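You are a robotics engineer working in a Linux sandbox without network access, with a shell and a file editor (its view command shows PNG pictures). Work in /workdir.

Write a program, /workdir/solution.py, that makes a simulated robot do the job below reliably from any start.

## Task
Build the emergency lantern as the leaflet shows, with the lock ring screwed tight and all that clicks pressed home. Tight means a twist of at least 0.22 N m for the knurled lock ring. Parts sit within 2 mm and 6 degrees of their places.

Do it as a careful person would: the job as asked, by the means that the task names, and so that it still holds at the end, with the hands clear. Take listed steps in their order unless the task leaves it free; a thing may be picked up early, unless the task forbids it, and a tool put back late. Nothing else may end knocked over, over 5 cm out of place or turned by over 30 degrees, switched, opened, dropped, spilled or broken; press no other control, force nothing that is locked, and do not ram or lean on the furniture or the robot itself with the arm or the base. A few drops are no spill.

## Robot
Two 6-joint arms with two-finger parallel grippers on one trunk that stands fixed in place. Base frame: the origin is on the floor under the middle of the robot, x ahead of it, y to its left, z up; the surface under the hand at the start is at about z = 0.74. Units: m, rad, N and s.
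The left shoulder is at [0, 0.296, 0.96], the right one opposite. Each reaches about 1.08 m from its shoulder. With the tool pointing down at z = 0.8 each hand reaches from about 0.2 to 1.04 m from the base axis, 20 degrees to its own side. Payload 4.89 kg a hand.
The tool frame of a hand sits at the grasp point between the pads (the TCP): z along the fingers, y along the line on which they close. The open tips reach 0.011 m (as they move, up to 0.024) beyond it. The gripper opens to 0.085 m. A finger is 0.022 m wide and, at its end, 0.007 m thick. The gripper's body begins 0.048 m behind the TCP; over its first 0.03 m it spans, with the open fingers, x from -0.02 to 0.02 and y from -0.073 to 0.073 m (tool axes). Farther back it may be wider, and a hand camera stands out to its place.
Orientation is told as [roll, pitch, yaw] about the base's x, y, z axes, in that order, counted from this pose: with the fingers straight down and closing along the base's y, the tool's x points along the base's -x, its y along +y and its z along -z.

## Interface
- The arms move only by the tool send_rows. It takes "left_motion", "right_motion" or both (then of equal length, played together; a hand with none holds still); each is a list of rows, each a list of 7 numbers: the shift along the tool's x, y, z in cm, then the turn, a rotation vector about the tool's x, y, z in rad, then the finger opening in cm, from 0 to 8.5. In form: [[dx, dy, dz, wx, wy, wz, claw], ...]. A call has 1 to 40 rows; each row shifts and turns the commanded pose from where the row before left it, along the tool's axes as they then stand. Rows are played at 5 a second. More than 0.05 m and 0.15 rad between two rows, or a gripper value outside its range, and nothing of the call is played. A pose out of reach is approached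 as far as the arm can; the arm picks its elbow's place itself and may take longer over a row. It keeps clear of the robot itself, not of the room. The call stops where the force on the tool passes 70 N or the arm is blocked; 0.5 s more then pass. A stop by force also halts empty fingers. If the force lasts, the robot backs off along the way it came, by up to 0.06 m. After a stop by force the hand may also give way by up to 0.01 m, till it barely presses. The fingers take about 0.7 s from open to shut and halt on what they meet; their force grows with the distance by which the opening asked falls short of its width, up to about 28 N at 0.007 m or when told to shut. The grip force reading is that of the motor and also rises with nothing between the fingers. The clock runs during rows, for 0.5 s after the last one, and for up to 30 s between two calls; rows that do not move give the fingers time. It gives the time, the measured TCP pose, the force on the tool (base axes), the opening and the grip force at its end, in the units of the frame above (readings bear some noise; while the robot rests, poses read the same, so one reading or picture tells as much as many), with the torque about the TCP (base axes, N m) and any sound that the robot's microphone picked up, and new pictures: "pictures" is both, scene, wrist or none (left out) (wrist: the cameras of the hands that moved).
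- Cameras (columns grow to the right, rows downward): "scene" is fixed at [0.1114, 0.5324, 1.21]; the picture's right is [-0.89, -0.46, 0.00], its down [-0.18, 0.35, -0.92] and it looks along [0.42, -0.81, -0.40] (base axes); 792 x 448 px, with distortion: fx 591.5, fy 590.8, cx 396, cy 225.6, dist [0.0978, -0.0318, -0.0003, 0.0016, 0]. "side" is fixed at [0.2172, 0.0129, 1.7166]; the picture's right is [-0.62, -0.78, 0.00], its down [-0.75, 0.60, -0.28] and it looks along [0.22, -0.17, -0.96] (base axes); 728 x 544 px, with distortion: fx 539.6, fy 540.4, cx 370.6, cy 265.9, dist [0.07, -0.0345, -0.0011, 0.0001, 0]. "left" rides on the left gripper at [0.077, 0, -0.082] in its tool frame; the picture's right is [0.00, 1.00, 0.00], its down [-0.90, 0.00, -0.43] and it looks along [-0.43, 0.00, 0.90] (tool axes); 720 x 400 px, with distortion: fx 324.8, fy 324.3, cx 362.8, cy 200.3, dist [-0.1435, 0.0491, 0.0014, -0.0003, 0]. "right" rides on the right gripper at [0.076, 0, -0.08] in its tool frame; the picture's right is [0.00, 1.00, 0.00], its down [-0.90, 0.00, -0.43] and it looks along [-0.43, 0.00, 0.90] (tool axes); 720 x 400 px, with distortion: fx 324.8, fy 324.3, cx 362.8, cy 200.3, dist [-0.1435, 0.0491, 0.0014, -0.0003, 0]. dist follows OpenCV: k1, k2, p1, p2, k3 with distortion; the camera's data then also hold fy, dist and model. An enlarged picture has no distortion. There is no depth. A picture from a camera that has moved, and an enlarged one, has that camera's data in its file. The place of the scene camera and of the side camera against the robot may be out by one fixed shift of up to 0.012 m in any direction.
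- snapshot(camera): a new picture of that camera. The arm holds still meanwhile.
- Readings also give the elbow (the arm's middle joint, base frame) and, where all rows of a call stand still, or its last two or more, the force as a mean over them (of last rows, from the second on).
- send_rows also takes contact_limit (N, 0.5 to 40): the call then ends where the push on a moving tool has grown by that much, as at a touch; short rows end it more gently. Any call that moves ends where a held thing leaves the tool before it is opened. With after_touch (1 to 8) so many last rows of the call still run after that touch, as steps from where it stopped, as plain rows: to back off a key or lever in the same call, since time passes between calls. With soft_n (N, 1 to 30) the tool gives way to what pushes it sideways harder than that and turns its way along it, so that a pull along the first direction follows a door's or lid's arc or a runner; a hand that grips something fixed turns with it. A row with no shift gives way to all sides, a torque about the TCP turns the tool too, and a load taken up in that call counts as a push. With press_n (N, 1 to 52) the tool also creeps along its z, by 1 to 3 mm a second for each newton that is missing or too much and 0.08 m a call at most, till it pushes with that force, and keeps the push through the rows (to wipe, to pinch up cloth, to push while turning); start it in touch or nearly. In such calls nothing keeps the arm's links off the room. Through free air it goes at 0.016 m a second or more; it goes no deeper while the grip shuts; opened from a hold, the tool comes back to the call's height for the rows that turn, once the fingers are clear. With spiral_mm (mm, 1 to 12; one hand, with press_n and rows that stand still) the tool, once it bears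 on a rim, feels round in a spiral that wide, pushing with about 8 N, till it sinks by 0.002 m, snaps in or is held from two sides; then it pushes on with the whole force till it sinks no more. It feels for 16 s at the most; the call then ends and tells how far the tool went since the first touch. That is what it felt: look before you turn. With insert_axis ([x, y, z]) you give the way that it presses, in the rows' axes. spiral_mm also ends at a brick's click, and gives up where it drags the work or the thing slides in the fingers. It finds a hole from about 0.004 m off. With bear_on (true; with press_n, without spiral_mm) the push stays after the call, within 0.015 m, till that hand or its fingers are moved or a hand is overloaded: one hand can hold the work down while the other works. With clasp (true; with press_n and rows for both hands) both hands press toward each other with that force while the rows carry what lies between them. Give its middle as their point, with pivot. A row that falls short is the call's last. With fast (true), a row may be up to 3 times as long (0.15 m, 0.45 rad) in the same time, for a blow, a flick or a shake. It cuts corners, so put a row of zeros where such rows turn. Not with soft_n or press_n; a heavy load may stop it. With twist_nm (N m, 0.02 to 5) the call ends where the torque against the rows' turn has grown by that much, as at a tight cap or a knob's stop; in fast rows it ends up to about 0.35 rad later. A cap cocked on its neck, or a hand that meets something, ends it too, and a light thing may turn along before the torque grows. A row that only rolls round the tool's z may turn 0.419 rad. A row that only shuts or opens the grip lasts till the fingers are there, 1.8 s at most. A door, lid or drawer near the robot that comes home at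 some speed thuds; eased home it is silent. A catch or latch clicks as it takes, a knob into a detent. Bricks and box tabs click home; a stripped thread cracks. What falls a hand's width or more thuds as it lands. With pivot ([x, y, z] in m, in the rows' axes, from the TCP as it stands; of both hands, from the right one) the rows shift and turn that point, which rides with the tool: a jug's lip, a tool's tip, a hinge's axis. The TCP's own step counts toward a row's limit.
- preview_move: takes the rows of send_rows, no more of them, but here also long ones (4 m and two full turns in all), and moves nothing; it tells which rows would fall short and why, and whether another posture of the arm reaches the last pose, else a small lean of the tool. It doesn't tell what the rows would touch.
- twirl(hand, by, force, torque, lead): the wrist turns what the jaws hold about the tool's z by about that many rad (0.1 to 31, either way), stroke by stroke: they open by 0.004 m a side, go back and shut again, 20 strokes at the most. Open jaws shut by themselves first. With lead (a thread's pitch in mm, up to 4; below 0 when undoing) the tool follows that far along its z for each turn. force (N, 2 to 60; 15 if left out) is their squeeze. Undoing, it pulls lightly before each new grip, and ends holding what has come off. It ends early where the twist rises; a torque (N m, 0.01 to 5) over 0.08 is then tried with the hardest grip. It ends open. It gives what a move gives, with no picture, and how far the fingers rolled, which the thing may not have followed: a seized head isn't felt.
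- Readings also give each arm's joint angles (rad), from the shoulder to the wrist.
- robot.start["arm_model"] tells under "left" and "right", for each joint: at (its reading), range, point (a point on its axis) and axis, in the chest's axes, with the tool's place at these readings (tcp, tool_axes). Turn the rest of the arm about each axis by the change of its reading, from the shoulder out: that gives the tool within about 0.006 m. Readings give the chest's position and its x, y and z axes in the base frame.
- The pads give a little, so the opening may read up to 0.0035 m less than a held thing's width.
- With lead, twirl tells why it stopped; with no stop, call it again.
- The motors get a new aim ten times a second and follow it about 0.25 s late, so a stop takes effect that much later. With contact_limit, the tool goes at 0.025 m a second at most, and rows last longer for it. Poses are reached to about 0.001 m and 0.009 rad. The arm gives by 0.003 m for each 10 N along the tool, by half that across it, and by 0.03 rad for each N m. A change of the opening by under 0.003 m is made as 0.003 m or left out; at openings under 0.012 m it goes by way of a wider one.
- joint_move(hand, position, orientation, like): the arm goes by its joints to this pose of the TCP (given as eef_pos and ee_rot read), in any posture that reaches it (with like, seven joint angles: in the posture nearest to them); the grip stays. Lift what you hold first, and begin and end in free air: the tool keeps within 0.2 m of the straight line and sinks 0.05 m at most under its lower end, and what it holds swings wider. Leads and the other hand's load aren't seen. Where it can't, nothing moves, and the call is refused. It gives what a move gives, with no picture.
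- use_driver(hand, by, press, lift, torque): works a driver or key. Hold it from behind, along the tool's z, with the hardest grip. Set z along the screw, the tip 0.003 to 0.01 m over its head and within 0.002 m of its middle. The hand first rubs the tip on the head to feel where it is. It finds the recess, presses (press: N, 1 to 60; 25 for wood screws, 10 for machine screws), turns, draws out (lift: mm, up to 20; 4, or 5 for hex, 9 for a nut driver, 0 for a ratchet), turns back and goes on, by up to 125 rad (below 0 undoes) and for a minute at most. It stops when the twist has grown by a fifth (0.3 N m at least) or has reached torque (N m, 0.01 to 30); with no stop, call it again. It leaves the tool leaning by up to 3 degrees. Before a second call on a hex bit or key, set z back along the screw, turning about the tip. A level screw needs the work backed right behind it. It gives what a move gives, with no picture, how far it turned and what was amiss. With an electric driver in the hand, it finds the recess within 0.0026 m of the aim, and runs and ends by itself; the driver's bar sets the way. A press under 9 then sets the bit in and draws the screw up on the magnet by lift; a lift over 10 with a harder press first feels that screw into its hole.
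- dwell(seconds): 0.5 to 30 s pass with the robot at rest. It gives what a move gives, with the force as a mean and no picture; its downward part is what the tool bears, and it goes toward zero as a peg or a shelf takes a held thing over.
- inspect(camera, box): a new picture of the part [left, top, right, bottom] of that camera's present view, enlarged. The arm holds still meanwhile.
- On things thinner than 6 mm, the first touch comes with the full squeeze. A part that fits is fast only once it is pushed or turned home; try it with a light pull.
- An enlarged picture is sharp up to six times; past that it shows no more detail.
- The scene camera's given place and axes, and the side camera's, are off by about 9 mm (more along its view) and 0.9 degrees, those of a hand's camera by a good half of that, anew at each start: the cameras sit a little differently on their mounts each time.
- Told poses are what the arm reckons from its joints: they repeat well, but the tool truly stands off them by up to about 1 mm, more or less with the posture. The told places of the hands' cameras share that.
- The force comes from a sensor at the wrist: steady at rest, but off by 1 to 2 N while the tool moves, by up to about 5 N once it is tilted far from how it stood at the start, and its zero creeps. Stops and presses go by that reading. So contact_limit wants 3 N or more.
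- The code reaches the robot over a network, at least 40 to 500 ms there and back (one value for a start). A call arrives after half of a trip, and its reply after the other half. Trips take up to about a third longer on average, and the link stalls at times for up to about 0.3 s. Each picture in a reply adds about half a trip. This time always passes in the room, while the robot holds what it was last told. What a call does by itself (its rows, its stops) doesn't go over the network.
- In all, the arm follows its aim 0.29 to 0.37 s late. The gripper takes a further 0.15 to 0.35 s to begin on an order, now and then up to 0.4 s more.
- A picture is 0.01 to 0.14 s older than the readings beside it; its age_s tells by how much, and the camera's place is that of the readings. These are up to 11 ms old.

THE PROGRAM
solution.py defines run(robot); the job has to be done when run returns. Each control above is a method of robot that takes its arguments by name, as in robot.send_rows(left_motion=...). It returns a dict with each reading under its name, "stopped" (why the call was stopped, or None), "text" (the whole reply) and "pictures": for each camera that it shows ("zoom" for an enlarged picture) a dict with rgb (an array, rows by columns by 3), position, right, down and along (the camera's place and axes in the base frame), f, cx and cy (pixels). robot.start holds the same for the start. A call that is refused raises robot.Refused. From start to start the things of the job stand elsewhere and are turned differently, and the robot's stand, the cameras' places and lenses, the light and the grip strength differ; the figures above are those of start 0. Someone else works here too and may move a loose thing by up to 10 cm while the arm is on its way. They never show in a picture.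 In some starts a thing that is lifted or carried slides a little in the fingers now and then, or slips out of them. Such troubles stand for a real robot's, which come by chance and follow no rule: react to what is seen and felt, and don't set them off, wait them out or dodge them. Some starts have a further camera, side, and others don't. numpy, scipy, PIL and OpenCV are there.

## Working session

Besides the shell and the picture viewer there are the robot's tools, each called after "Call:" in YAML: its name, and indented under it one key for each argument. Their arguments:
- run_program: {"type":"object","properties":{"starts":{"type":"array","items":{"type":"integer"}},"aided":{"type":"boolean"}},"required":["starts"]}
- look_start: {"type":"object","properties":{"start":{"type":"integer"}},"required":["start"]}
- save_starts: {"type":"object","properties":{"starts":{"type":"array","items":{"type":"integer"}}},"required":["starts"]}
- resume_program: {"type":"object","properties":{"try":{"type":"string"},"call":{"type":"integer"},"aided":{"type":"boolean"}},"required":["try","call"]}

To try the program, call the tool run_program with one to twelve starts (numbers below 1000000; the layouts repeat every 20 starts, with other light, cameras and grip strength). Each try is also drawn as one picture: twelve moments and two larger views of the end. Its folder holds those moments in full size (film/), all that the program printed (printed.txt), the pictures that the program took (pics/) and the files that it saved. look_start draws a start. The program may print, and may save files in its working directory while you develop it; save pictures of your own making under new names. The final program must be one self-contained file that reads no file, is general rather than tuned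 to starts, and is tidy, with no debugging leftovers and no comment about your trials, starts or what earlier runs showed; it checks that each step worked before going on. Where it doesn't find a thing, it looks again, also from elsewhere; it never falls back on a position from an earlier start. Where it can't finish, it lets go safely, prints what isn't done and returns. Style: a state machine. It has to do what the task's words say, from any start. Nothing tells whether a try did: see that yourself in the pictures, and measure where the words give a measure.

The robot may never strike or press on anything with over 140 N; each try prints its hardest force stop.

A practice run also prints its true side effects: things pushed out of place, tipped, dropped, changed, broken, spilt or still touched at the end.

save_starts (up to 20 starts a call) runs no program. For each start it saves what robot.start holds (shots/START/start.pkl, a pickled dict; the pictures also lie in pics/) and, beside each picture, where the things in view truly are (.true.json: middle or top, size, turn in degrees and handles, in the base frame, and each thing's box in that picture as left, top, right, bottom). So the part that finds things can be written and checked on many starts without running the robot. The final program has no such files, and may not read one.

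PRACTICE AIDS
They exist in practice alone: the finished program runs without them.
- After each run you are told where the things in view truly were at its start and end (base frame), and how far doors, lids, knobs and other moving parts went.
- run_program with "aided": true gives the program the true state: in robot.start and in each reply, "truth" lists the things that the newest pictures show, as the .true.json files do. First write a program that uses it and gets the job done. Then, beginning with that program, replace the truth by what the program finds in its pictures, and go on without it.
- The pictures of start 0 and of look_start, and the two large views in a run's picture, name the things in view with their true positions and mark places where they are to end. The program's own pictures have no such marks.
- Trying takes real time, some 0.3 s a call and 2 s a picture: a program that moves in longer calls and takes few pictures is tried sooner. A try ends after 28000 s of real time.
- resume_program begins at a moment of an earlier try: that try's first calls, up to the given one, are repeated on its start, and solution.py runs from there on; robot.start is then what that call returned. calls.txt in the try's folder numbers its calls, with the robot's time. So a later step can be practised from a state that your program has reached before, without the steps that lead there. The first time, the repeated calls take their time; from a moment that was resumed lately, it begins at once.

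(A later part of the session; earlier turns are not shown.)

View /tmp/side0.png

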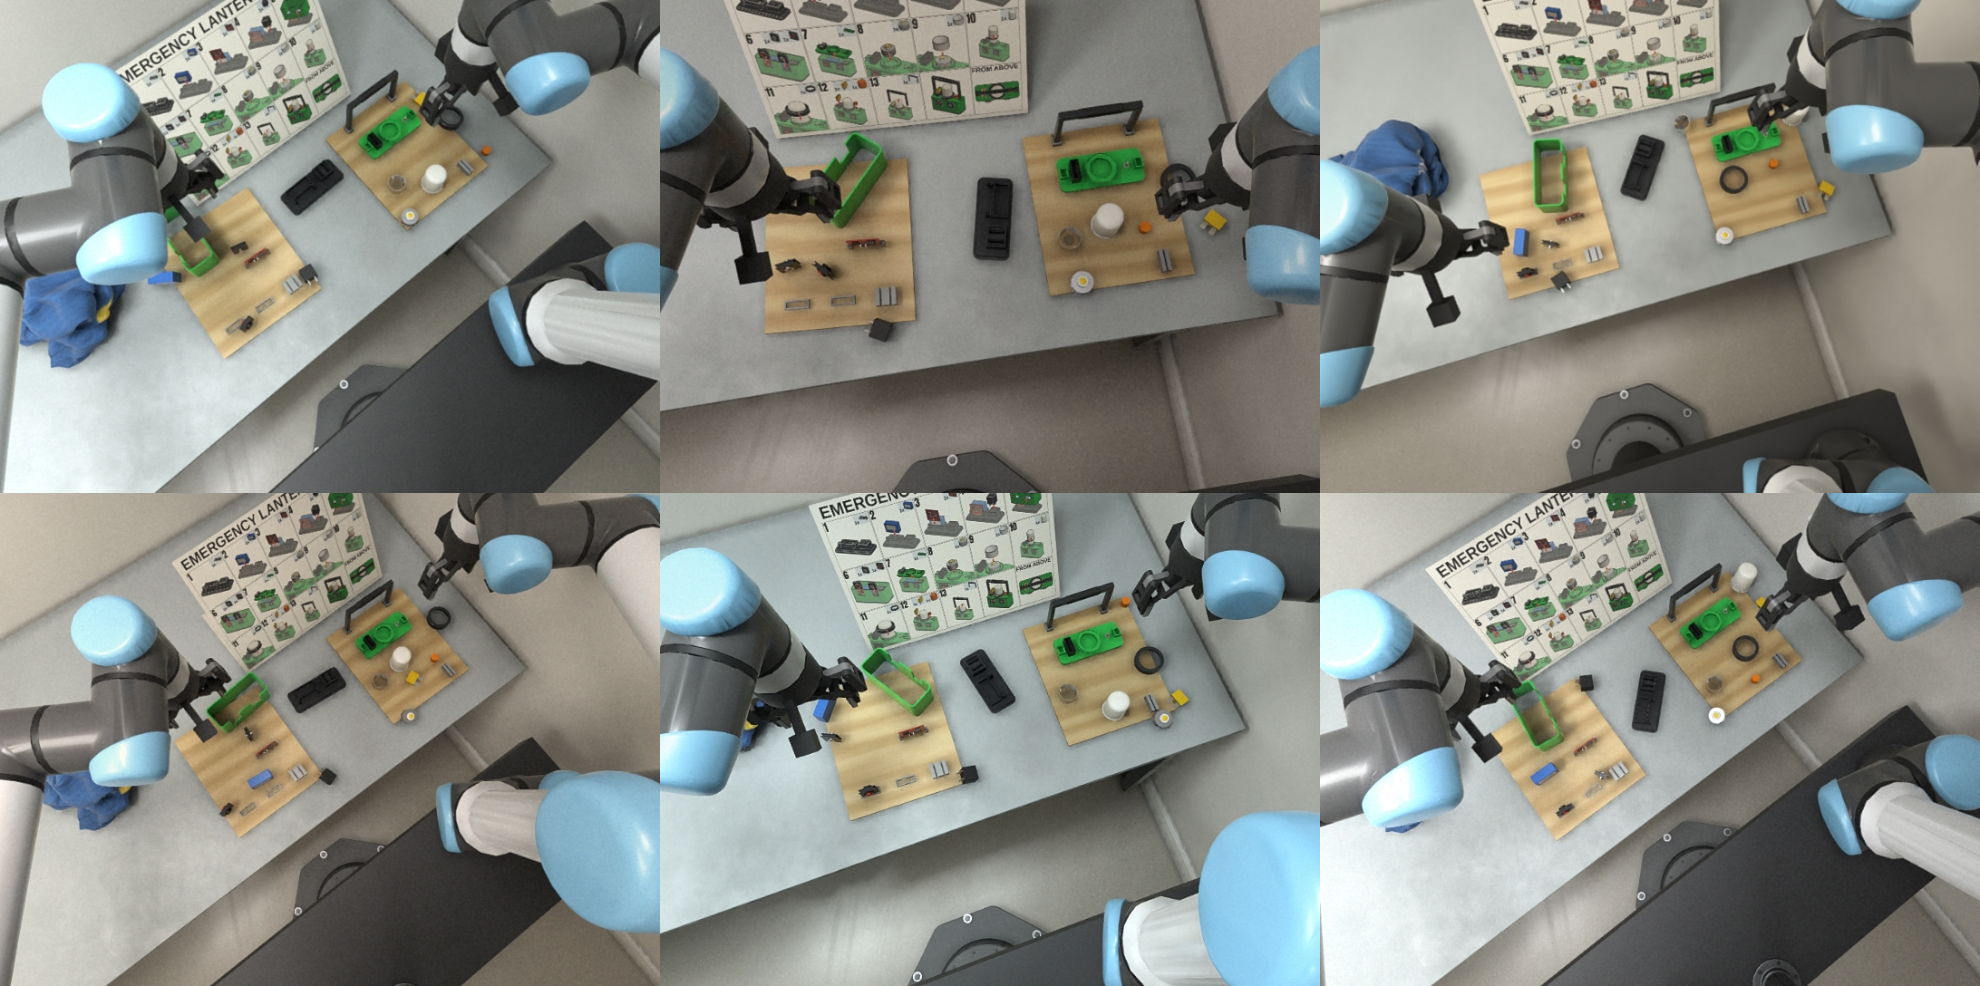

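```bash
cd /workdir; python3 - <<'E'
import json,glob,pickle
A={}
for s in range(20):
    T={}
    for f in glob.glob(f'shots/{s}/pics/*.true.json'):
        for t in json.load(open(f))['things']: T[t['name']]=t
    A[s]=T
names=sorted({n for T in A.values() for n in T})
for n in names:
    print(n)
    print('   '+' | '.join(f"{s}:{A[s][n]['centre'][0]:.3f},{A[s][n]['centre'][1]:.3f},{A[s][n]['centre'][2]:.3f} y{A[s][n]['yaw']:.0f} t{A[s][n]['tilt']}" if n in A[s] else f'{s}:-' for s in range(20)))
for s in range(20):
    d=pickle.load(open(f'shots/{s}/start.pkl','rb'))
    print(s,d['left_eef_pos'],d['left_ee_rot'],d['right_eef_pos'],d['right_ee_rot'],d['chest position'],[ (c,p['rgb'].shape[:2],p['f']) for c,p in d['pictures'].items()])
E
```

```text
blue battery block
   0:0.595,0.147,0.763 y-125 t12 | 1:0.689,0.165,0.764 y-122 t0 | 2:0.628,0.044,0.764 y162 t0 | 3:0.445,-0.020,0.764 y-96 t0 | 4:0.698,0.087,0.764 y146 t0 | 5:0.495,0.132,0.764 y-90 t0 | 6:0.695,0.132,0.764 y-90 t0 | 7:0.632,0.037,0.764 y-173 t0 | 8:0.648,0.160,0.764 y71 t0 | 9:0.552,0.197,0.764 y164 t0 | 10:0.582,0.102,0.764 y-58 t0 | 11:0.668,0.134,0.764 y22 t0 | 12:0.861,0.027,0.764 y-129 t0 | 13:0.627,0.171,0.764 y170 t0 | 14:0.561,0.096,0.763 y129 t13 | 15:0.560,0.087,0.764 y-108 t0 | 16:0.591,0.169,0.764 y67 t0 | 17:0.666,0.102,0.762 y38 t13 | 18:0.774,0.189,0.764 y4 t0 | 19:0.651,0.199,0.763 y75 t12
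charging jack panel
   0:0.552,-0.002,0.762 y76 t0 | 1:0.576,0.152,0.762 y-79 t0 | 2:0.609,-0.010,0.762 y65 t0 | 3:0.547,-0.057,0.762 y170 t0 | 4:0.634,0.090,0.762 y-113 t0 | 5:0.422,0.039,0.762 y31 t0 | 6:0.611,0.072,0.762 y-90 t0 | 7:0.707,0.188,0.762 y-171 t0 | 8:0.695,0.180,0.762 y56 t0 | 9:0.508,0.087,0.762 y-84 t0 | 10:0.536,0.023,0.762 y45 t0 | 11:0.600,0.157,0.749 y126 t96 | 12:0.798,0.138,0.762 y141 t0 | 13:0.593,0.065,0.762 y15 t0 | 14:0.559,-0.016,0.762 y-28 t0 | 15:0.372,0.077,0.762 y24 t0 | 16:0.635,0.070,0.762 y-157 t0 | 17:0.609,-0.024,0.762 y73 t0 | 18:0.753,0.060,0.762 y40 t0 | 19:0.555,0.205,0.759 y89 t14
finned diode block
   0:0.387,-0.311,0.759 y83 t0 | 1:0.481,-0.293,0.759 y-135 t0 | 2:0.529,-0.353,0.759 y-147 t0 | 3:0.363,-0.380,0.757 y-90 t18 | 4:0.460,-0.533,0.756 y13 t15 | 5:0.382,-0.237,0.757 y-5 t21 | 6:0.561,-0.254,0.756 y-28 t16 | 7:0.557,-0.292,0.756 y-12 t14 | 8:0.531,-0.296,0.759 y-170 t0 | 9:0.467,-0.246,0.756 y-99 t14 | 10:0.521,-0.341,0.759 y-20 t0 | 11:0.489,-0.294,0.759 y6 t0 | 12:0.707,-0.257,0.759 y13 t0 | 13:0.445,-0.257,0.759 y79 t0 | 14:0.457,-0.386,0.759 y-95 t0 | 15:0.363,-0.548,0.757 y-32 t19 | 16:0.578,-0.303,0.759 y-54 t0 | 17:0.557,-0.334,0.757 y33 t18 | 18:0.659,-0.288,0.756 y-177 t14 | 19:0.470,-0.238,0.757 y-82 t18
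knurled lock ring
   0:0.505,-0.533,0.751 y135 t9 | 1:0.623,-0.479,0.751 y70 t10 | 2:0.638,-0.408,0.752 y0 t0 | 3:0.516,-0.595,0.750 y169 t7 | 4:0.584,-0.560,0.752 y-95 t0 | 5:0.466,-0.384,0.752 y-69 t0 | 6:0.739,-0.494,0.750 y-176 t7 | 7:0.608,-0.479,0.751 y34 t10 | 8:0.641,-0.492,0.750 y-162 t7 | 9:0.645,-0.474,0.752 y-9 t0 | 10:0.598,-0.537,0.750 y121 t8 | 11:0.509,-0.537,0.750 y108 t8 | 12:0.806,-0.475,0.752 y176 t11 | 13:0.492,-0.473,0.752 y157 t12 | 14:0.522,-0.560,0.752 y-109 t0 | 15:0.628,-0.573,0.750 y-177 t8 | 16:0.663,-0.490,0.750 y-128 t7 | 17:0.558,-0.453,0.752 y-175 t0 | 18:0.770,-0.433,0.752 y-90 t0 | 19:0.662,-0.493,0.751 y-82 t8
lamp reflector
   0:0.459,-0.339,0.755 y170 t0 | 1:0.553,-0.287,0.755 y41 t0 | 2:0.784,-0.340,0.754 y122 t16 | 3:0.470,-0.377,0.755 y-90 t0 | 4:0.570,-0.377,0.755 y-90 t0 | 5:0.440,-0.275,0.755 y101 t0 | 6:0.812,-0.248,0.755 y77 t0 | 7:0.650,-0.248,0.755 y-110 t0 | 8:0.620,-0.277,0.755 y-90 t0 | 9:0.477,-0.463,0.755 y90 t0 | 10:0.484,-0.281,0.753 y104 t13 | 11:0.570,-0.327,0.755 y-90 t0 | 12:0.770,-0.277,0.755 y-90 t0 | 13:0.520,-0.277,0.755 y-90 t0 | 14:0.474,-0.332,0.753 y167 t13 | 15:0.369,-0.330,0.753 y176 t12 | 16:0.565,-0.231,0.752 y-119 t12 | 17:0.620,-0.377,0.755 y-90 t0 | 18:0.705,-0.230,0.753 y16 t12 | 19:0.709,-0.245,0.753 y-127 t16
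lantern body parts board
   0:- | 1:- | 2:- | 3:- | 4:- | 5:- | 6:- | 7:- | 8:0.655,0.077,0.750 y-90 t0 | 9:0.600,0.101,0.750 y-84 t0 | 10:0.607,0.022,0.750 y-90 t0 | 11:- | 12:- | 13:- | 14:- | 15:- | 16:0.705,0.077,0.750 y-90 t0 | 17:0.655,-0.023,0.750 y-90 t0 | 18:- | 19:0.605,0.077,0.750 y-90 t0
lantern chassis
   0:0.570,-0.201,0.755 y-88 t0 | 1:0.609,-0.173,0.755 y168 t0 | 2:0.719,-0.234,0.755 y-35 t0 | 3:0.546,-0.246,0.755 y-95 t0 | 4:0.654,-0.235,0.755 y13 t0 | 5:0.498,-0.139,0.755 y-45 t0 | 6:0.738,-0.155,0.755 y-23 t0 | 7:0.761,-0.149,0.755 y-160 t0 | 8:0.666,-0.144,0.755 y-85 t0 | 9:0.660,-0.100,0.755 y-11 t0 | 10:0.615,-0.189,0.755 y48 t0 | 11:0.655,-0.166,0.755 y-7 t0 | 12:0.808,-0.140,0.755 y-98 t0 | 13:0.611,-0.144,0.755 y-76 t0 | 14:0.608,-0.249,0.755 y92 t0 | 15:0.567,-0.208,0.755 y16 t0 | 16:0.761,-0.131,0.755 y-15 t0 | 17:0.663,-0.244,0.755 y180 t0 | 18:0.805,-0.147,0.755 y6 t0 | 19:0.597,-0.166,0.755 y-6 t0
lantern deck
   0:0.560,-0.407,0.762 y-90 t0 | 1:0.660,-0.357,0.762 y-90 t0 | 2:0.710,-0.457,0.762 y-90 t0 | 3:0.560,-0.457,0.762 y-90 t0 | 4:0.660,-0.457,0.762 y-90 t0 | 5:0.560,-0.357,0.762 y-90 t0 | 6:0.760,-0.357,0.762 y-90 t0 | 7:0.760,-0.357,0.762 y-90 t0 | 8:0.710,-0.357,0.762 y-90 t0 | 9:0.660,-0.362,0.762 y-94 t0 | 10:0.660,-0.407,0.762 y-90 t0 | 11:0.660,-0.407,0.762 y-90 t0 | 12:0.860,-0.357,0.762 y-90 t0 | 13:0.610,-0.357,0.762 y-90 t0 | 14:0.614,-0.469,0.762 y-95 t0 | 15:0.560,-0.457,0.762 y-90 t0 | 16:0.760,-0.357,0.762 y-90 t0 | 17:0.710,-0.457,0.762 y-90 t0 | 18:0.860,-0.357,0.762 y-90 t0 | 19:0.656,-0.365,0.762 y-91 t0
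lantern handle
   0:0.625,-0.407,0.794 y-90 t0 | 1:0.725,-0.357,0.794 y-90 t0 | 2:0.775,-0.457,0.794 y-90 t0 | 3:0.625,-0.457,0.794 y-90 t0 | 4:0.725,-0.457,0.794 y-90 t0 | 5:0.625,-0.357,0.794 y-90 t0 | 6:0.825,-0.357,0.794 y-90 t0 | 7:0.825,-0.357,0.794 y-90 t0 | 8:0.775,-0.357,0.794 y-90 t0 | 9:0.725,-0.367,0.794 y-94 t0 | 10:0.725,-0.407,0.794 y-90 t0 | 11:0.725,-0.407,0.794 y-90 t0 | 12:0.925,-0.357,0.794 y-90 t0 | 13:0.675,-0.357,0.794 y-90 t0 | 14:0.679,-0.474,0.794 y-95 t0 | 15:0.625,-0.457,0.794 y-90 t0 | 16:0.825,-0.357,0.794 y-90 t0 | 17:0.775,-0.457,0.794 y-90 t0 | 18:0.925,-0.357,0.794 y-90 t0 | 19:0.721,-0.366,0.794 y-91 t0
lantern lamp parts board
   0:0.505,-0.407,0.750 y-90 t0 | 1:0.605,-0.357,0.750 y-90 t0 | 2:0.655,-0.457,0.750 y-90 t0 | 3:0.505,-0.457,0.750 y-90 t0 | 4:0.605,-0.457,0.750 y-90 t0 | 5:0.505,-0.357,0.750 y-90 t0 | 6:0.705,-0.357,0.750 y-90 t0 | 7:0.705,-0.357,0.750 y-90 t0 | 8:- | 9:- | 10:- | 11:0.605,-0.407,0.750 y-90 t0 | 12:0.805,-0.357,0.750 y-90 t0 | 13:0.555,-0.357,0.750 y-90 t0 | 14:0.559,-0.464,0.750 y-95 t0 | 15:0.505,-0.457,0.750 y-90 t0 | 16:- | 17:- | 18:0.805,-0.357,0.750 y-90 t0 | 19:-
lantern relay
   0:0.420,-0.076,0.758 y83 t90 | 1:0.459,0.027,0.756 y-28 t95 | 2:0.528,-0.014,0.758 y109 t90 | 3:0.367,-0.142,0.757 y-70 t108 | 4:0.478,-0.133,0.758 y-4 t110 | 5:0.612,-0.046,0.757 y-25 t101 | 6:0.696,0.207,0.754 y-7 t73 | 7:0.591,-0.024,0.758 y26 t90 | 8:0.512,-0.032,0.756 y-127 t99 | 9:0.470,0.026,0.758 y-24 t98 | 10:0.488,0.003,0.758 y-149 t90 | 11:0.511,-0.098,0.757 y19 t106 | 12:0.689,-0.031,0.758 y72 t90 | 13:0.419,0.184,0.758 y32 t90 | 14:0.484,-0.129,0.758 y158 t90 | 15:0.451,-0.096,0.758 y104 t90 | 16:0.559,-0.039,0.754 y-74 t96 | 17:0.602,-0.099,0.758 y-23 t90 | 18:0.678,0.015,0.757 y-110 t101 | 19:0.467,0.086,0.758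 y-146 t99
orange dimmer knob
   0:0.398,-0.540,0.747 y25 t0 | 1:0.554,-0.408,0.753 y179 t0 | 2:0.647,-0.497,0.753 y-58 t0 | 3:0.440,-0.520,0.753 y85 t0 | 4:0.723,-0.567,0.753 y105 t0 | 5:0.397,-0.357,0.753 y-90 t0 | 6:0.627,-0.481,0.747 y55 t0 | 7:0.597,-0.357,0.753 y-90 t0 | 8:0.609,-0.396,0.753 y8 t0 | 9:0.525,-0.301,0.753 y50 t0 | 10:0.598,-0.437,0.753 y120 t0 | 11:0.515,-0.440,0.753 y-141 t0 | 12:0.697,-0.357,0.753 y-90 t0 | 13:0.492,-0.410,0.753 y2 t0 | 14:0.450,-0.489,0.753 y63 t0 | 15:0.496,-0.549,0.753 y-135 t0 | 16:0.622,-0.415,0.753 y13 t0 | 17:0.615,-0.477,0.753 y-69 t0 | 18:0.788,-0.323,0.753 y80 t0 | 19:0.500,-0.473,0.753 y59 t0
red driver card
   0:0.513,-0.017,0.767 y-93 t2 | 1:0.590,0.032,0.767 y-94 t2 | 2:0.649,-0.061,0.767 y-90 t2 | 3:0.492,-0.068,0.767 y-90 t2 | 4:0.590,-0.060,0.767 y-91 t2 | 5:0.492,0.032,0.767 y-90 t2 | 6:0.692,0.032,0.767 y-90 t2 | 7:0.690,0.033,0.767 y-90 t2 | 8:0.642,0.032,0.767 y-90 t2 | 9:0.592,0.055,0.767 y-84 t2 | 10:0.594,-0.023,0.767 y-90 t2 | 11:0.592,-0.018,0.767 y-90 t2 | 12:0.792,0.032,0.767 y-90 t2 | 13:0.542,0.032,0.767 y-90 t2 | 14:0.542,-0.070,0.767 y-89 t2 | 15:0.488,-0.066,0.767 y-85 t2 | 16:0.692,0.032,0.767 y-90 t2 | 17:0.642,-0.068,0.767 y-90 t2 | 18:0.800,0.051,0.767 y-77 t2 | 19:0.592,0.032,0.767 y-90 t2
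rocker switch panel
   0:0.421,0.076,0.762 y109 t0 | 1:0.560,0.098,0.762 y-135 t0 | 2:0.568,0.049,0.762 y-90 t0 | 3:0.434,0.078,0.762 y108 t0 | 4:0.509,0.050,0.762 y-91 t0 | 5:0.411,0.142,0.762 y-90 t0 | 6:0.644,0.164,0.762 y115 t0 | 7:0.606,0.186,0.762 y-28 t0 | 8:0.594,0.126,0.762 y15 t0 | 9:0.547,0.122,0.762 y-107 t0 | 10:0.527,0.108,0.762 y163 t0 | 11:0.540,0.078,0.762 y141 t0 | 12:0.741,0.187,0.762 y-53 t0 | 13:0.500,0.106,0.762 y-122 t0 | 14:0.473,0.110,0.748 y25 t90 | 15:0.430,0.057,0.762 y4 t0 | 16:0.642,0.188,0.762 y-133 t0 | 17:0.561,0.042,0.762 y-90 t0 | 18:0.721,0.110,0.762 y-11 t0 | 19:0.511,0.142,0.762 y-90 t0
slotted lantern shell
   0:0.628,0.070,0.775 y178 t0 | 1:0.695,0.047,0.775 y140 t0 | 2:0.742,-0.048,0.775 y-13 t0 | 3:0.617,-0.080,0.775 y-83 t0 | 4:0.696,-0.064,0.775 y32 t0 | 5:0.605,0.078,0.775 y-7 t0 | 6:0.785,0.124,0.775 y-76 t0 | 7:0.851,0.119,0.773 y-94 t8 | 8:0.729,0.043,0.775 y113 t0 | 9:0.736,0.032,0.774 y-82 t6 | 10:0.706,-0.017,0.775 y119 t0 | 11:0.691,-0.029,0.775 y-24 t0 | 12:0.894,0.145,0.775 y-73 t0 | 13:0.656,0.000,0.775 y174 t0 | 14:0.683,-0.087,0.773 y86 t6 | 15:0.573,-0.055,0.775 y-54 t0 | 16:0.813,0.109,0.775 y49 t0 | 17:0.757,-0.035,0.775 y51 t0 | 18:0.878,0.133,0.775 y13 t0 | 19:0.685,0.077,0.775 y-90 t0
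white diffuser dome
   0:0.416,-0.402,0.773 y16 t0 | 1:0.570,-0.349,0.773 y-90 t0 | 2:0.739,-0.571,0.773 y-12 t0 | 3:0.483,-0.447,0.773 y-176 t0 | 4:0.511,-0.454,0.773 y15 t0 | 5:0.597,-0.480,0.772 y-65 t15 | 6:0.670,-0.349,0.773 y-90 t0 | 7:0.653,-0.332,0.773 y146 t0 | 8:0.644,-0.338,0.773 y-90 t0 | 9:0.571,-0.348,0.773 y-94 t0 | 10:0.592,-0.348,0.773 y172 t0 | 11:0.582,-0.397,0.773 y38 t0 | 12:0.770,-0.349,0.773 y-90 t0 | 13:0.520,-0.349,0.773 y-90 t0 | 14:0.539,-0.427,0.773 y173 t0 | 15:0.478,-0.448,0.773 y83 t0 | 16:0.682,-0.304,0.773 y42 t0 | 17:0.555,-0.595,0.770 y95 t8 | 18:0.697,-0.426,0.773 y110 t0 | 19:0.566,-0.355,0.773 y-91 t0
yellow lantern fuse
   0:0.584,-0.515,0.750 y-76 t90 | 1:0.548,-0.518,0.744 y130 t90 | 2:0.563,-0.581,0.749 y-90 t97 | 3:0.427,-0.449,0.750 y-158 t90 | 4:0.489,-0.581,0.746 y-74 t95 | 5:0.527,-0.478,0.746 y-86 t95 | 6:0.683,-0.443,0.750 y-145 t90 | 7:0.729,-0.451,0.750 y52 t90 | 8:0.733,-0.464,0.750 y-67 t90 | 9:0.593,-0.303,0.750 y-64 t90 | 10:0.532,-0.447,0.750 y-106 t90 | 11:0.584,-0.542,0.744 y14 t90 | 12:0.870,-0.473,0.750 y-84 t90 | 13:0.650,-0.486,0.747 y-123 t90 | 14:0.446,-0.525,0.764 y-95 t0 | 15:0.367,-0.607,0.744 y157 t90 | 16:0.685,-0.412,0.750 y128 t90 | 17:0.737,-0.559,0.750 y-132 t90 | 18:0.869,-0.471,0.750 y-97 t90 | 19:0.491,-0.431,0.764 y-91 t0
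0 [0.5597, 0.029, 1.0289] [0.0, 0.0, 0.002] [0.4529, -0.4231, 0.9829] [0.0, 0.0, 0.0] [0.0002, 0.0001, 0.9601] [('scene', (448, 792), 591.5), ('right', (400, 720), 324.8), ('left', (400, 720), 324.8), ('side', (544, 728), 539.6)]
1 [0.5558, 0.0727, 1.0349] [0.002, 0.002, 0.002] [0.5106, -0.4242, 0.9872] [0.002, 0.002, 0.002] [0.0001, -0.0, 0.96] [('scene', (448, 792), 591.5), ('right', (400, 720), 324.8), ('left', (400, 720), 324.8), ('side', (544, 728), 695.2)]
2 [0.5577, 0.0558, 1.071] [0.0, 0.0, 0.0] [0.6268, -0.4446, 1.0653] [0.0, -0.002, 0.0] [-0.0001, -0.0001, 0.9601] [('scene', (448, 792), 591.5), ('right', (400, 720), 324.8), ('left', (400, 720), 324.8), ('side', (544, 728), 541.7)]
3 [0.56, -0.0187, 1.0266] [0.0, 0.0, 0.002] [0.4971, -0.5252, 1.006] [0.0, 0.0, 0.0] [-0.0001, 0.0002, 0.9601] [('scene', (448, 792), 591.5), ('right', (400, 720), 324.8), ('left', (400, 720), 324.8), ('side', (544, 728), 480.7)]
4 [0.5596, 0.0292, 1.0674] [0.0, 0.0, 0.0] [0.5896, -0.5291, 0.9879] [0.002, 0.0, 0.004] [-0.0, 0.0, 0.96] [('scene', (448, 792), 591.5), ('right', (400, 720), 324.8), ('left', (400, 720), 324.8), ('side', (544, 728), 567.2)]
5 [0.5476, 0.1199, 1.0783] [0.0, 0.0, 0.0] [0.4213, -0.3697, 1.0319] [0.0, -0.002, 0.0] [0.0, -0.0002, 0.96] [('scene', (448, 792), 591.5), ('right', (400, 720), 324.8), ('left', (400, 720), 324.8), ('side', (544, 728), 507.8)]
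6 [0.5505, 0.105, 1.0786] [0.0, 0.0, 0.0] [0.5787, -0.4271, 1.0647] [0.0, 0.0, 0.002] [0.0001, -0.0002, 0.96] [('scene', (448, 792), 591.5), ('right', (400, 720), 324.8), ('left', (400, 720), 324.8), ('side', (544, 728), 697.5)]
7 [0.5512, 0.1013, 1.0737] [-0.002, 0.0, 0.002] [0.6717, -0.3474, 1.0287] [0.0, 0.0, 0.0] [0.0001, 0.0, 0.9602] [('scene', (448, 792), 591.5), ('right', (400, 720), 324.8), ('left', (400, 720), 324.8), ('side', (544, 728), 677.7)]
8 [0.5549, 0.0825, 1.0873] [0.0, -0.002, 0.0] [0.5289, -0.3597, 1.0836] [0.0, 0.0, 0.0] [-0.0001, -0.0001, 0.9601] [('scene', (448, 792), 544.1), ('right', (400, 720), 324.8), ('left', (400, 720), 324.8), ('side', (544, 728), 651.8)]
9 [0.5553, 0.0756, 1.0756] [0.0, 0.0, 0.0] [0.4286, -0.3608, 1.0367] [0.0, -0.002, 0.0] [0.0001, 0.0001, 0.9601] [('scene', (448, 792), 591.5), ('right', (400, 720), 324.8), ('left', (400, 720), 324.8), ('side', (544, 728), 578.8)]
10 [0.645, 0.0498, 0.9859] [0.0, 0.0, 0.0] [0.5076, -0.3807, 1.004] [0.0, -0.002, 0.0] [-0.0001, -0.0002, 0.96] [('scene', (448, 792), 571.3), ('right', (400, 720), 324.8), ('left', (400, 720), 324.8), ('side', (544, 728), 669.4)]
11 [0.5591, 0.0426, 1.0631] [0.0, 0.0, 0.002] [0.6225, -0.4853, 1.0208] [0.0, 0.0, 0.0] [-0.0, -0.0001, 0.9601] [('scene', (448, 792), 591.5), ('right', (400, 720), 324.8), ('left', (400, 720), 324.8), ('side', (544, 728), 667.9)]
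12 [0.6622, 0.256, 1.0811] [0.0, 0.0, 0.002] [0.568, -0.3291, 1.0073] [0.0, 0.0, 0.0] [-0.0001, -0.0002, 0.9599] [('scene', (448, 792), 591.5), ('right', (400, 720), 324.8), ('left', (400, 720), 324.8), ('side', (544, 728), 652.4)]
13 [0.6182, 0.1121, 1.042] [0.0, 0.0, 0.002] [0.4532, -0.3303, 0.9844] [0.0, 0.0, 0.0] [0.0, 0.0001, 0.9601] [('scene', (448, 792), 540.8), ('right', (400, 720), 324.8), ('left', (400, 720), 324.8), ('side', (544, 728), 688.2)]
14 [0.5593, 0.0322, 1.0859] [0.0, 0.0, 0.002] [0.4679, -0.5258, 1.0114] [0.0, 0.0, 0.0] [-0.0001, 0.0001, 0.96] [('scene', (448, 792), 491.2), ('right', (400, 720), 324.8), ('left', (400, 720), 324.8), ('side', (544, 728), 732.5)]
15 [0.5592, 0.0364, 1.0756] [0.0, 0.0, 0.0] [0.5716, -0.5054, 1.0161] [0.002, 0.002, 0.002] [0.0002, 0.0002, 0.9599] [('scene', (448, 792), 591.5), ('right', (400, 720), 324.8), ('left', (400, 720), 324.8), ('side', (544, 728), 614.4)]
16 [0.6194, 0.1917, 1.0464] [0.003, 0.0, 0.0] [0.4675, -0.3092, 1.0385] [0.0, 0.0, 0.0] [-0.0001, -0.0001, 0.9602] [('scene', (448, 792), 591.5), ('right', (400, 720), 324.8), ('left', (400, 720), 324.8), ('side', (544, 728), 485.9)]
17 [0.5607, 0.0009, 1.0746] [0.0, 0.0, 0.0] [0.5262, -0.4762, 1.084] [0.0, 0.0, 0.0] [-0.0001, -0.0001, 0.9599] [('scene', (448, 792), 591.5), ('right', (400, 720), 324.8), ('left', (400, 720), 324.8), ('side', (544, 728), 596.3)]
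18 [0.5428, 0.1395, 1.0639] [0.0, 0.0, 0.0] [0.6288, -0.4242, 0.9932] [0.0, 0.0, 0.0] [0.0001, 0.0002, 0.96] [('scene', (448, 792), 591.5), ('right', (400, 720), 324.8), ('left', (400, 720), 324.8), ('side', (544, 728), 621.1)]
19 [0.5465, 0.1237, 0.9864] [0.0, 0.0, 0.0] [0.5793, -0.4183, 1.0702] [0.0, 0.0, -0.002] [0.0001, -0.0, 0.9599] [('scene', (448, 792), 591.5), ('right', (400, 720), 324.8), ('left', (400, 720), 324.8), ('side', (544, 728), 725.5)]
```

```bash
mkdir -p /workdir/dev; cd /workdir; cat > dev/base.py <<'E'
import numpy as np, cv2, pickle, time, os, sys
from scipy.spatial.transform import Rotation as Rot
R0=np.diag([-1.,1.,-1.])
def rot_of(rpy): return Rot.from_euler('xyz',rpy).as_matrix()@R0
class X:
    def __init__(s,robot):
        s.r=robot; s.last=robot.start; s.n=0
        s.cmd={h:s.pose(h) for h in('left','right')}
        s.claw={h:8.5 if s.last[h+'_width']>0.083 else 0 for h in('left','right')}
    def pose(s,h): return np.array(s.last[h+'_eef_pos']),rot_of(s.last[h+'_ee_rot'])
    def rows(s,h,p,R,claw=None,step=0.045,ang=0.14):
        p0,Ra=s.pose(h)
        claw=s.claw[h] if claw is None else claw
        w=Rot.from_matrix(Ra.T@R).as_rotvec()
        n=max(1,int(np.ceil(max(np.linalg.norm(p-p0)/step,np.linalg.norm(w)/ang))))
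        rows=[];Rc=Ra
        for i in range(n):
            rows.append([*(Rc.T@(p-p0)/n*100),*(w/n),claw]); Rc=Rc@Rot.from_rotvec(w/n).as_matrix()
        return [[float(v) for v in r] for r in rows]
    def go(s,h,p,rpy=(0,0,0),claw=None,R=None,step=0.045,**k):
        R=rot_of(rpy) if R is None else R
        rows=s.rows(h,np.array(p,float),R,claw,step)
        if claw is not None: s.claw[h]=claw
        while rows:
            s.last=s.r.send_rows(**{h+'_motion':rows[:40]},**k); rows=rows[40:]
        L=s.last
        print('go',h,np.round(p,4),'->',L[h+'_eef_pos'],L[h+'_ee_rot'],'F',L[h+'_wrist_force'],'w',L[h+'_width'],'t',L['clock'],L['stopped'])
        return L
E
cat > dev/e1.py <<'E'
def run(robot):
    x=X(robot)
    print(os.getcwd(), sys.executable, os.listdir('.'))
    x.go('right',[0.45,-0.55,1.05])
    r=x.go('left',[0.62,-0.12,0.95],(0,-0.55,0),pictures='both')
    print(r['text']); print(r.keys())
    r=robot.inspect(camera='left',box=[120,0,600,260]); print(r['text']); print({k:(v if k!='rgb' else v.shape) for k,v in r['pictures']['zoom'].items()})
E
cat dev/base.py dev/e1.py > solution.py
```

```text
(no output)
```

Call:
run_program:
  starts: [0]
  aided: true

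```text
start 0: the program ran to its end; ended at 4 s after 3 calls; force stops 0; side effects: none; picture: runs/002_start0/film.png
truly, at the start (base frame, m): lantern chassis middle [0.57, -0.201, 0.755], turned -88.0 degrees; blue battery block middle [0.595, 0.147, 0.763], turned -125.0 degrees; red driver card middle [0.513, -0.017, 0.767], turned -93.0 degrees; rocker switch panel middle [0.421, 0.076, 0.762], turned 109.0 degrees; charging jack panel middle [0.552, -0.002, 0.762], turned 76.0 degrees; finned diode block middle [0.387, -0.311, 0.759], turned 83.0 degrees; lamp reflector middle [0.459, -0.339, 0.755], turned 170.0 degrees; white diffuser dome middle [0.416, -0.402, 0.773], turned 16.0 degrees; lantern relay middle [0.42, -0.076, 0.758], turned 83.0 degrees; slotted lantern shell middle [0.628, 0.07, 0.775], turned 178.0 degrees; lantern deck middle [0.56, -0.407, 0.762], turned -90.0 degrees; knurled lock ring middle [0.505, -0.533, 0.751], turned 135.0 degrees; orange dimmer knob middle [0.398, -0.54, 0.747], turned 25.0 degrees; yellow lantern fuse middle [0.584, -0.515, 0.75], turned -76.0 degrees; lantern handle middle [0.625, -0.407, 0.794], turned -90.0 degrees; lantern lamp parts board middle [0.505, -0.407, 0.75], turned -90.0 degrees
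truly, at the end (base frame, m): lantern chassis middle [0.57, -0.201, 0.755], turned -88.0 degrees; blue battery block middle [0.595, 0.147, 0.763], turned -125.0 degrees; red driver card middle [0.513, -0.017, 0.767], turned -93.0 degrees; rocker switch panel middle [0.421, 0.076, 0.762], turned 109.0 degrees; charging jack panel middle [0.552, -0.002, 0.762], turned 76.0 degrees; finned diode block middle [0.387, -0.311, 0.759], turned 83.0 degrees; lamp reflector middle [0.459, -0.339, 0.755], turned 170.0 degrees; white diffuser dome middle [0.416, -0.402, 0.773], turned 16.0 degrees; lantern relay middle [0.42, -0.076, 0.758], turned 83.0 degrees; slotted lantern shell middle [0.628, 0.07, 0.775], turned 178.0 degrees; lantern deck middle [0.56, -0.407, 0.762], turned -90.0 degrees; knurled lock ring middle [0.505, -0.533, 0.751], turned 135.0 degrees; orange dimmer knob middle [0.398, -0.54, 0.747], turned 25.0 degrees; yellow lantern fuse middle [0.584, -0.515, 0.75], turned -76.0 degrees; lantern handle middle [0.625, -0.407, 0.794], turned -90.0 degrees; lantern leaflet middle [0.786, -0.197, 0.873], turned -90.0 degrees
go right [ 0.45 -0.55  1.05] -> [0.45, -0.5346, 1.0422] [0.002, -0.005, 0.005] F [0.0, 0.3, -0.3] w 0.0851 t 1.8 stopped in row 4 (right hand): the arm was blocked (forearm on something outside); the commanded pose is now the measured one
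go left [ 0.62 -0.12  0.95] -> [0.6189, -0.1198, 0.951] [-0.004, -0.546, 0.005] F [-0.6, 0.8, -0.1] w 0.0851 t 3.5 None
clock: 3.5
left_eef_pos: [0.6189, -0.1198, 0.951]
left_ee_rot: [-0.004, -0.546, 0.005]
left_wrist_force: [-0.6, 0.8, -0.1]
left_moment: [-0.17, -0.05, -0.08]
left_width: 0.0851
left_grip_force: 0.1
left_joint angles: [0.7, 0.618, 0.0, 1.461, 2.513, 1.911, 0.628]
left_elbow: [0.2438, 0.2559, 1.3059]
right_eef_pos: [0.4495, -0.5349, 1.0418]
right_ee_rot: [0.002, -0.004, 0.005]
right_wrist_force: [-0.5, 0.6, -0.2]
right_moment: [-0.1, -0.07, 0.0]
right_width: 0.0851
right_grip_force: 0.1
right_joint angles: [-0.625, -0.236, 0.0, 2.037, 1.805, 1.567, -0.63]
right_elbow: [-0.016, -0.356, 1.373]
left joints allow a turn about the tool's z of: [3.665, -2.443]
the right forearm leant on something, up to 14 N
chest position: [0.0002, 0.0005, 0.9601]
chest axes: [[1.0, -0.0001, -0.0001], [0.0001, 1.0, -0.0004], [0.0001, 0.0004, 1.0]]
stops so far: 1
dict_keys(['stopped', 'text', 'clock', 'left_eef_pos', 'left_ee_rot', 'left_wrist_force', 'left_moment', 'left_width', 'left_grip_force', 'left_joint angles', 'left_elbow', 'right_eef_pos', 'right_ee_rot', 'right_wrist_force', 'right_moment', 'right_width', 'right_grip_force', 'right_joint angles', 'right_elbow', "left joints allow a turn about the tool's z of", 'the right forearm leant on something, up to 14 N', 'chest position', 'chest axes', 'stops so far', 'truth', 'pictures'])
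1.35 times; it has an f, cx and cy of its own
{'position': array([ 0.5112, -0.1211,  0.9796]), 'right': array([-0.0019,  1.    , -0.0036]), 'down': array([0.5437, 0.004 , 0.8393]), 'along': array([ 8.393e-01, -3.000e-04, -5.437e-01]), 'f': 437.4, 'cx': 363.9, 'cy': 305.8, 'age_s': 0.016, 'rgb': (399, 720, 3)}
```

```bash
cd /workdir; ls -R runs/002_start0 | head -50; cat runs/002_start0/calls.txt
```

```text
runs/002_start0:
calls.txt
film
film.png
pics
printed.txt
solution.py

runs/002_start0/film:
00_0s.png
01_0s.png
02_0s.png
03_4s.png
04_4s.png
05_4s.png
06_4s.png
07_4s.png
08_4s.png
09_4s.png
10_4s.png
11_4s.png

runs/002_start0/pics:
000_left.json
000_left.png
000_right.json
000_right.png
000_scene.json
000_scene.png
000_side.json
000_side.png
002_left.json
002_left.png
002_scene.json
002_scene.png
003_zoom.json
003_zoom.png
1 1.8 s send_rows
2 3.5 s send_rows
3 4.1 s inspect
```

View /workdir/runs/002_start0/film.png

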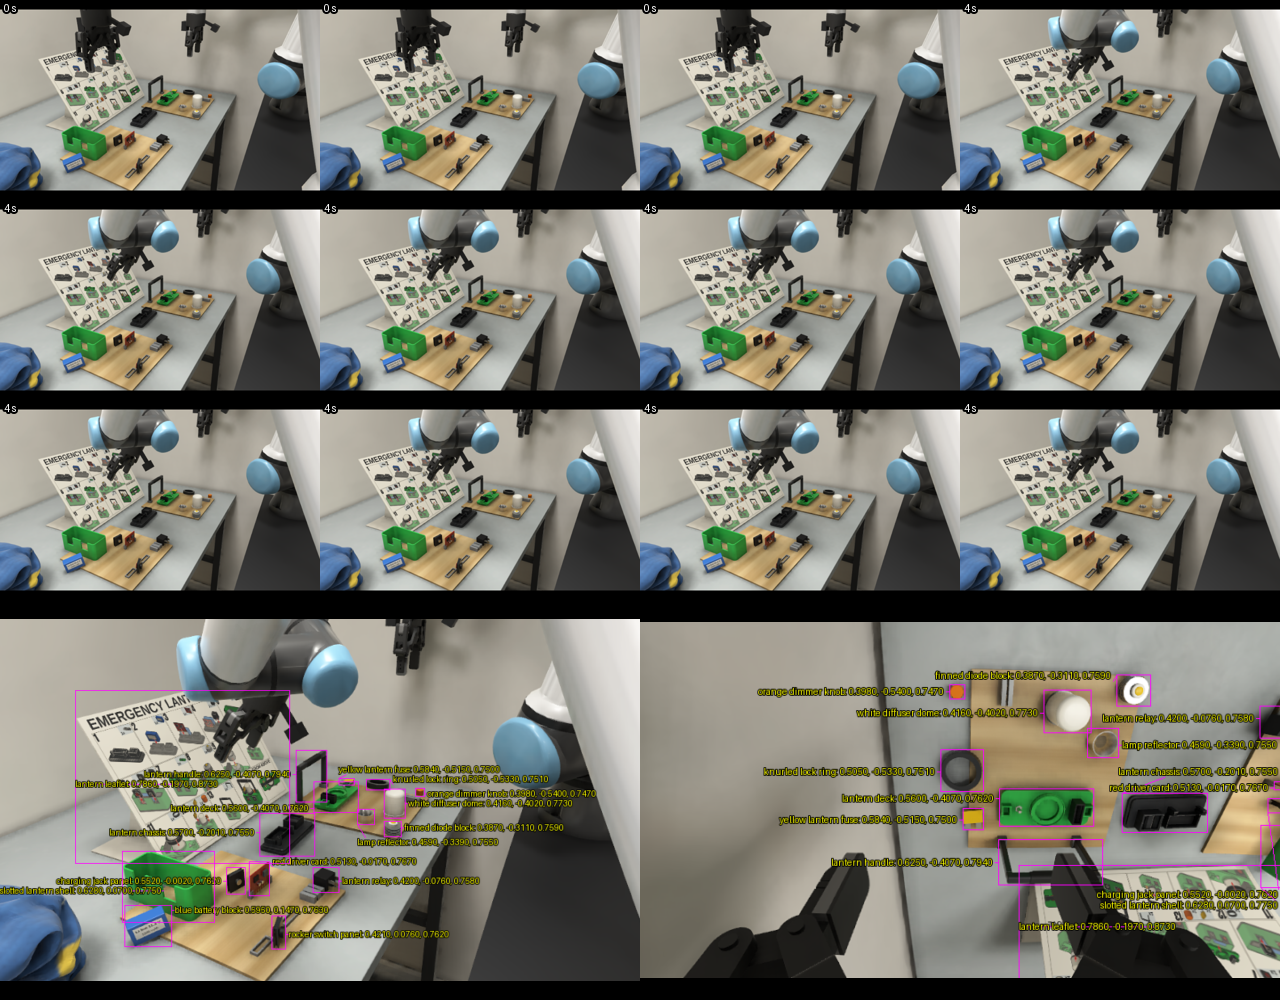

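View /workdir/runs/002_start0/pics/002_left.png

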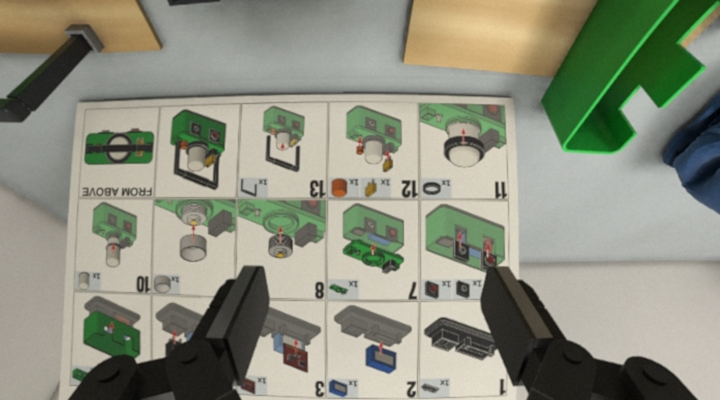

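```bash
cd /workdir; cat >> dev/base.py <<'E'
def project(c,P):
    P=np.atleast_2d(P)-c['position']
    z=P@c['along']; x=P@c['right']/z; y=P@c['down']/z
    if 'dist' in c:
        k1,k2,p1,p2,k3=c['dist']; r2=x*x+y*y; g=1+k1*r2+k2*r2*r2+k3*r2**3
        x,y=x*g+2*p1*x*y+p2*(r2+2*x*x),y*g+p1*(r2+2*y*y)+2*p2*x*y
    return np.stack([c['cx']+c['f']*x,c['cy']+c.get('fy',c['f'])*y],1)
def zoom(robot,cam,c,P,w):
    u,v=project(c,np.array(P))[0]; h=w*400/720
    box=[int(u-w/2),int(v-h/2),int(u+w/2),int(v+h/2)]
    box=[max(0,box[0]),max(0,box[1]),min(720,box[2]),min(400,box[3])]
    return robot.inspect(camera=cam,box=box)
E
cat > dev/e1.py <<'E'
def run(robot):
    x=X(robot)
    x.go('left',[0.60,-0.12,1.03],(0,-0.55,0))
    r=x.go('left',[0.63,-0.15,1.07],(0,-0.85,0),pictures='wrist')
    print([t for t in r['truth'] if 'leaf' in t['name']])
    c=r['pictures']['left']
    for row,(px,pz) in enumerate([(0.815,0.935),(0.775,0.855),(0.735,0.785)]):
        for col in range(5):
            zoom(robot,'left',c,[px,-0.197+0.078*(2-col),pz],170)
E
cat dev/base.py dev/e1.py > solution.py
```

```text
(no output)
```

Call:
run_program:
  starts: [0]
  aided: true

```text
start 0: the program ran to its end; ended at 10 s after 17 calls; force stops 0; side effects: none; picture: runs/003_start0/film.png
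truly, at the start (base frame, m): lantern chassis middle [0.57, -0.201, 0.755], turned -88.0 degrees; blue battery block middle [0.595, 0.147, 0.763], turned -125.0 degrees; red driver card middle [0.513, -0.017, 0.767], turned -93.0 degrees; rocker switch panel middle [0.421, 0.076, 0.762], turned 109.0 degrees; charging jack panel middle [0.552, -0.002, 0.762], turned 76.0 degrees; finned diode block middle [0.387, -0.311, 0.759], turned 83.0 degrees; lamp reflector middle [0.459, -0.339, 0.755], turned 170.0 degrees; white diffuser dome middle [0.416, -0.402, 0.773], turned 16.0 degrees; lantern relay middle [0.42, -0.076, 0.758], turned 83.0 degrees; slotted lantern shell middle [0.628, 0.07, 0.775], turned 178.0 degrees; lantern deck middle [0.56, -0.407, 0.762], turned -90.0 degrees; knurled lock ring middle [0.505, -0.533, 0.751], turned 135.0 degrees; orange dimmer knob middle [0.398, -0.54, 0.747], turned 25.0 degrees; yellow lantern fuse middle [0.584, -0.515, 0.75], turned -76.0 degrees; lantern handle middle [0.625, -0.407, 0.794], turned -90.0 degrees; lantern lamp parts board middle [0.505, -0.407, 0.75], turned -90.0 degrees
truly, at the end (base frame, m): lantern chassis middle [0.57, -0.201, 0.755], turned -88.0 degrees; blue battery block middle [0.595, 0.147, 0.763], turned -125.0 degrees; red driver card middle [0.513, -0.017, 0.767], turned -93.0 degrees; rocker switch panel middle [0.421, 0.076, 0.762], turned 109.0 degrees; charging jack panel middle [0.552, -0.002, 0.762], turned 76.0 degrees; finned diode block middle [0.387, -0.311, 0.759], turned 83.0 degrees; lamp reflector middle [0.459, -0.339, 0.755], turned 170.0 degrees; white diffuser dome middle [0.416, -0.402, 0.773], turned 16.0 degrees; lantern relay middle [0.42, -0.076, 0.758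], turned 83.0 degrees; slotted lantern shell middle [0.628, 0.07, 0.775], turned 178.0 degrees; lantern deck middle [0.56, -0.407, 0.762], turned -90.0 degrees; knurled lock ring middle [0.505, -0.533, 0.751], turned 135.0 degrees; orange dimmer knob middle [0.398, -0.54, 0.747], turned 25.0 degrees; yellow lantern fuse middle [0.584, -0.515, 0.75], turned -76.0 degrees; lantern handle middle [0.625, -0.407, 0.794], turned -90.0 degrees; lantern lamp parts board middle [0.505, -0.407, 0.75], turned -90.0 degrees
go left [ 0.6  -0.12  1.03] -> [0.5996, -0.1206, 1.0301] [0.002, -0.544, 0.002] F [-0.5, 0.7, -1.2] w 0.0851 t 1.6 None
go left [ 0.63 -0.15  1.07] -> [0.6296, -0.1497, 1.0701] [-0.004, -0.853, -0.005] F [-1.2, 1.3, -2.2] w 0.0851 t 3.3 None
[]
```

```bash
cd /workdir; cat > dev/mont.py <<'E'
import sys,cv2,numpy as np
# mont.py out cols rot(0/1) scale files...
out,cols,rot,sc=sys.argv[1],int(sys.argv[2]),int(sys.argv[3]),float(sys.argv[4]); fs=sys.argv[5:]
ims=[]
for f in fs:
    i=cv2.imread(f)
    if rot: i=i[::-1,::-1].copy()
    if sc!=1: i=cv2.resize(i,None,fx=sc,fy=sc,interpolation=cv2.INTER_AREA if sc<1 else cv2.INTER_CUBIC)
    cv2.putText(i,f.split('/')[-1][:-4],(3,14),0,0.45,(0,255,255),1)
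    ims.append(i)
H=max(i.shape[0] for i in ims);W=max(i.shape[1] for i in ims)
rows=-(-len(ims)//cols); M=np.zeros((rows*H,cols*W,3),np.uint8)
for k,i in enumerate(ims): M[k//cols*H:k//cols*H+i.shape[0],k%cols*W:k%cols*W+i.shape[1]]=i
cv2.imwrite(out,M)
E
P=runs/003_start0/pics; python3 dev/mont.py /tmp/a.png 2 1 1 $P/00[3-7]_zoom.png $P/002_left.png;  python3 dev/mont.py /tmp/b.png 2 1 1 $P/00[89]_zoom.png $P/01[0-2]_zoom.png; python3 dev/mont.py /tmp/c.png 2 1 1 $P/01[3-7]_zoom.png
```

```text
(no output)
```

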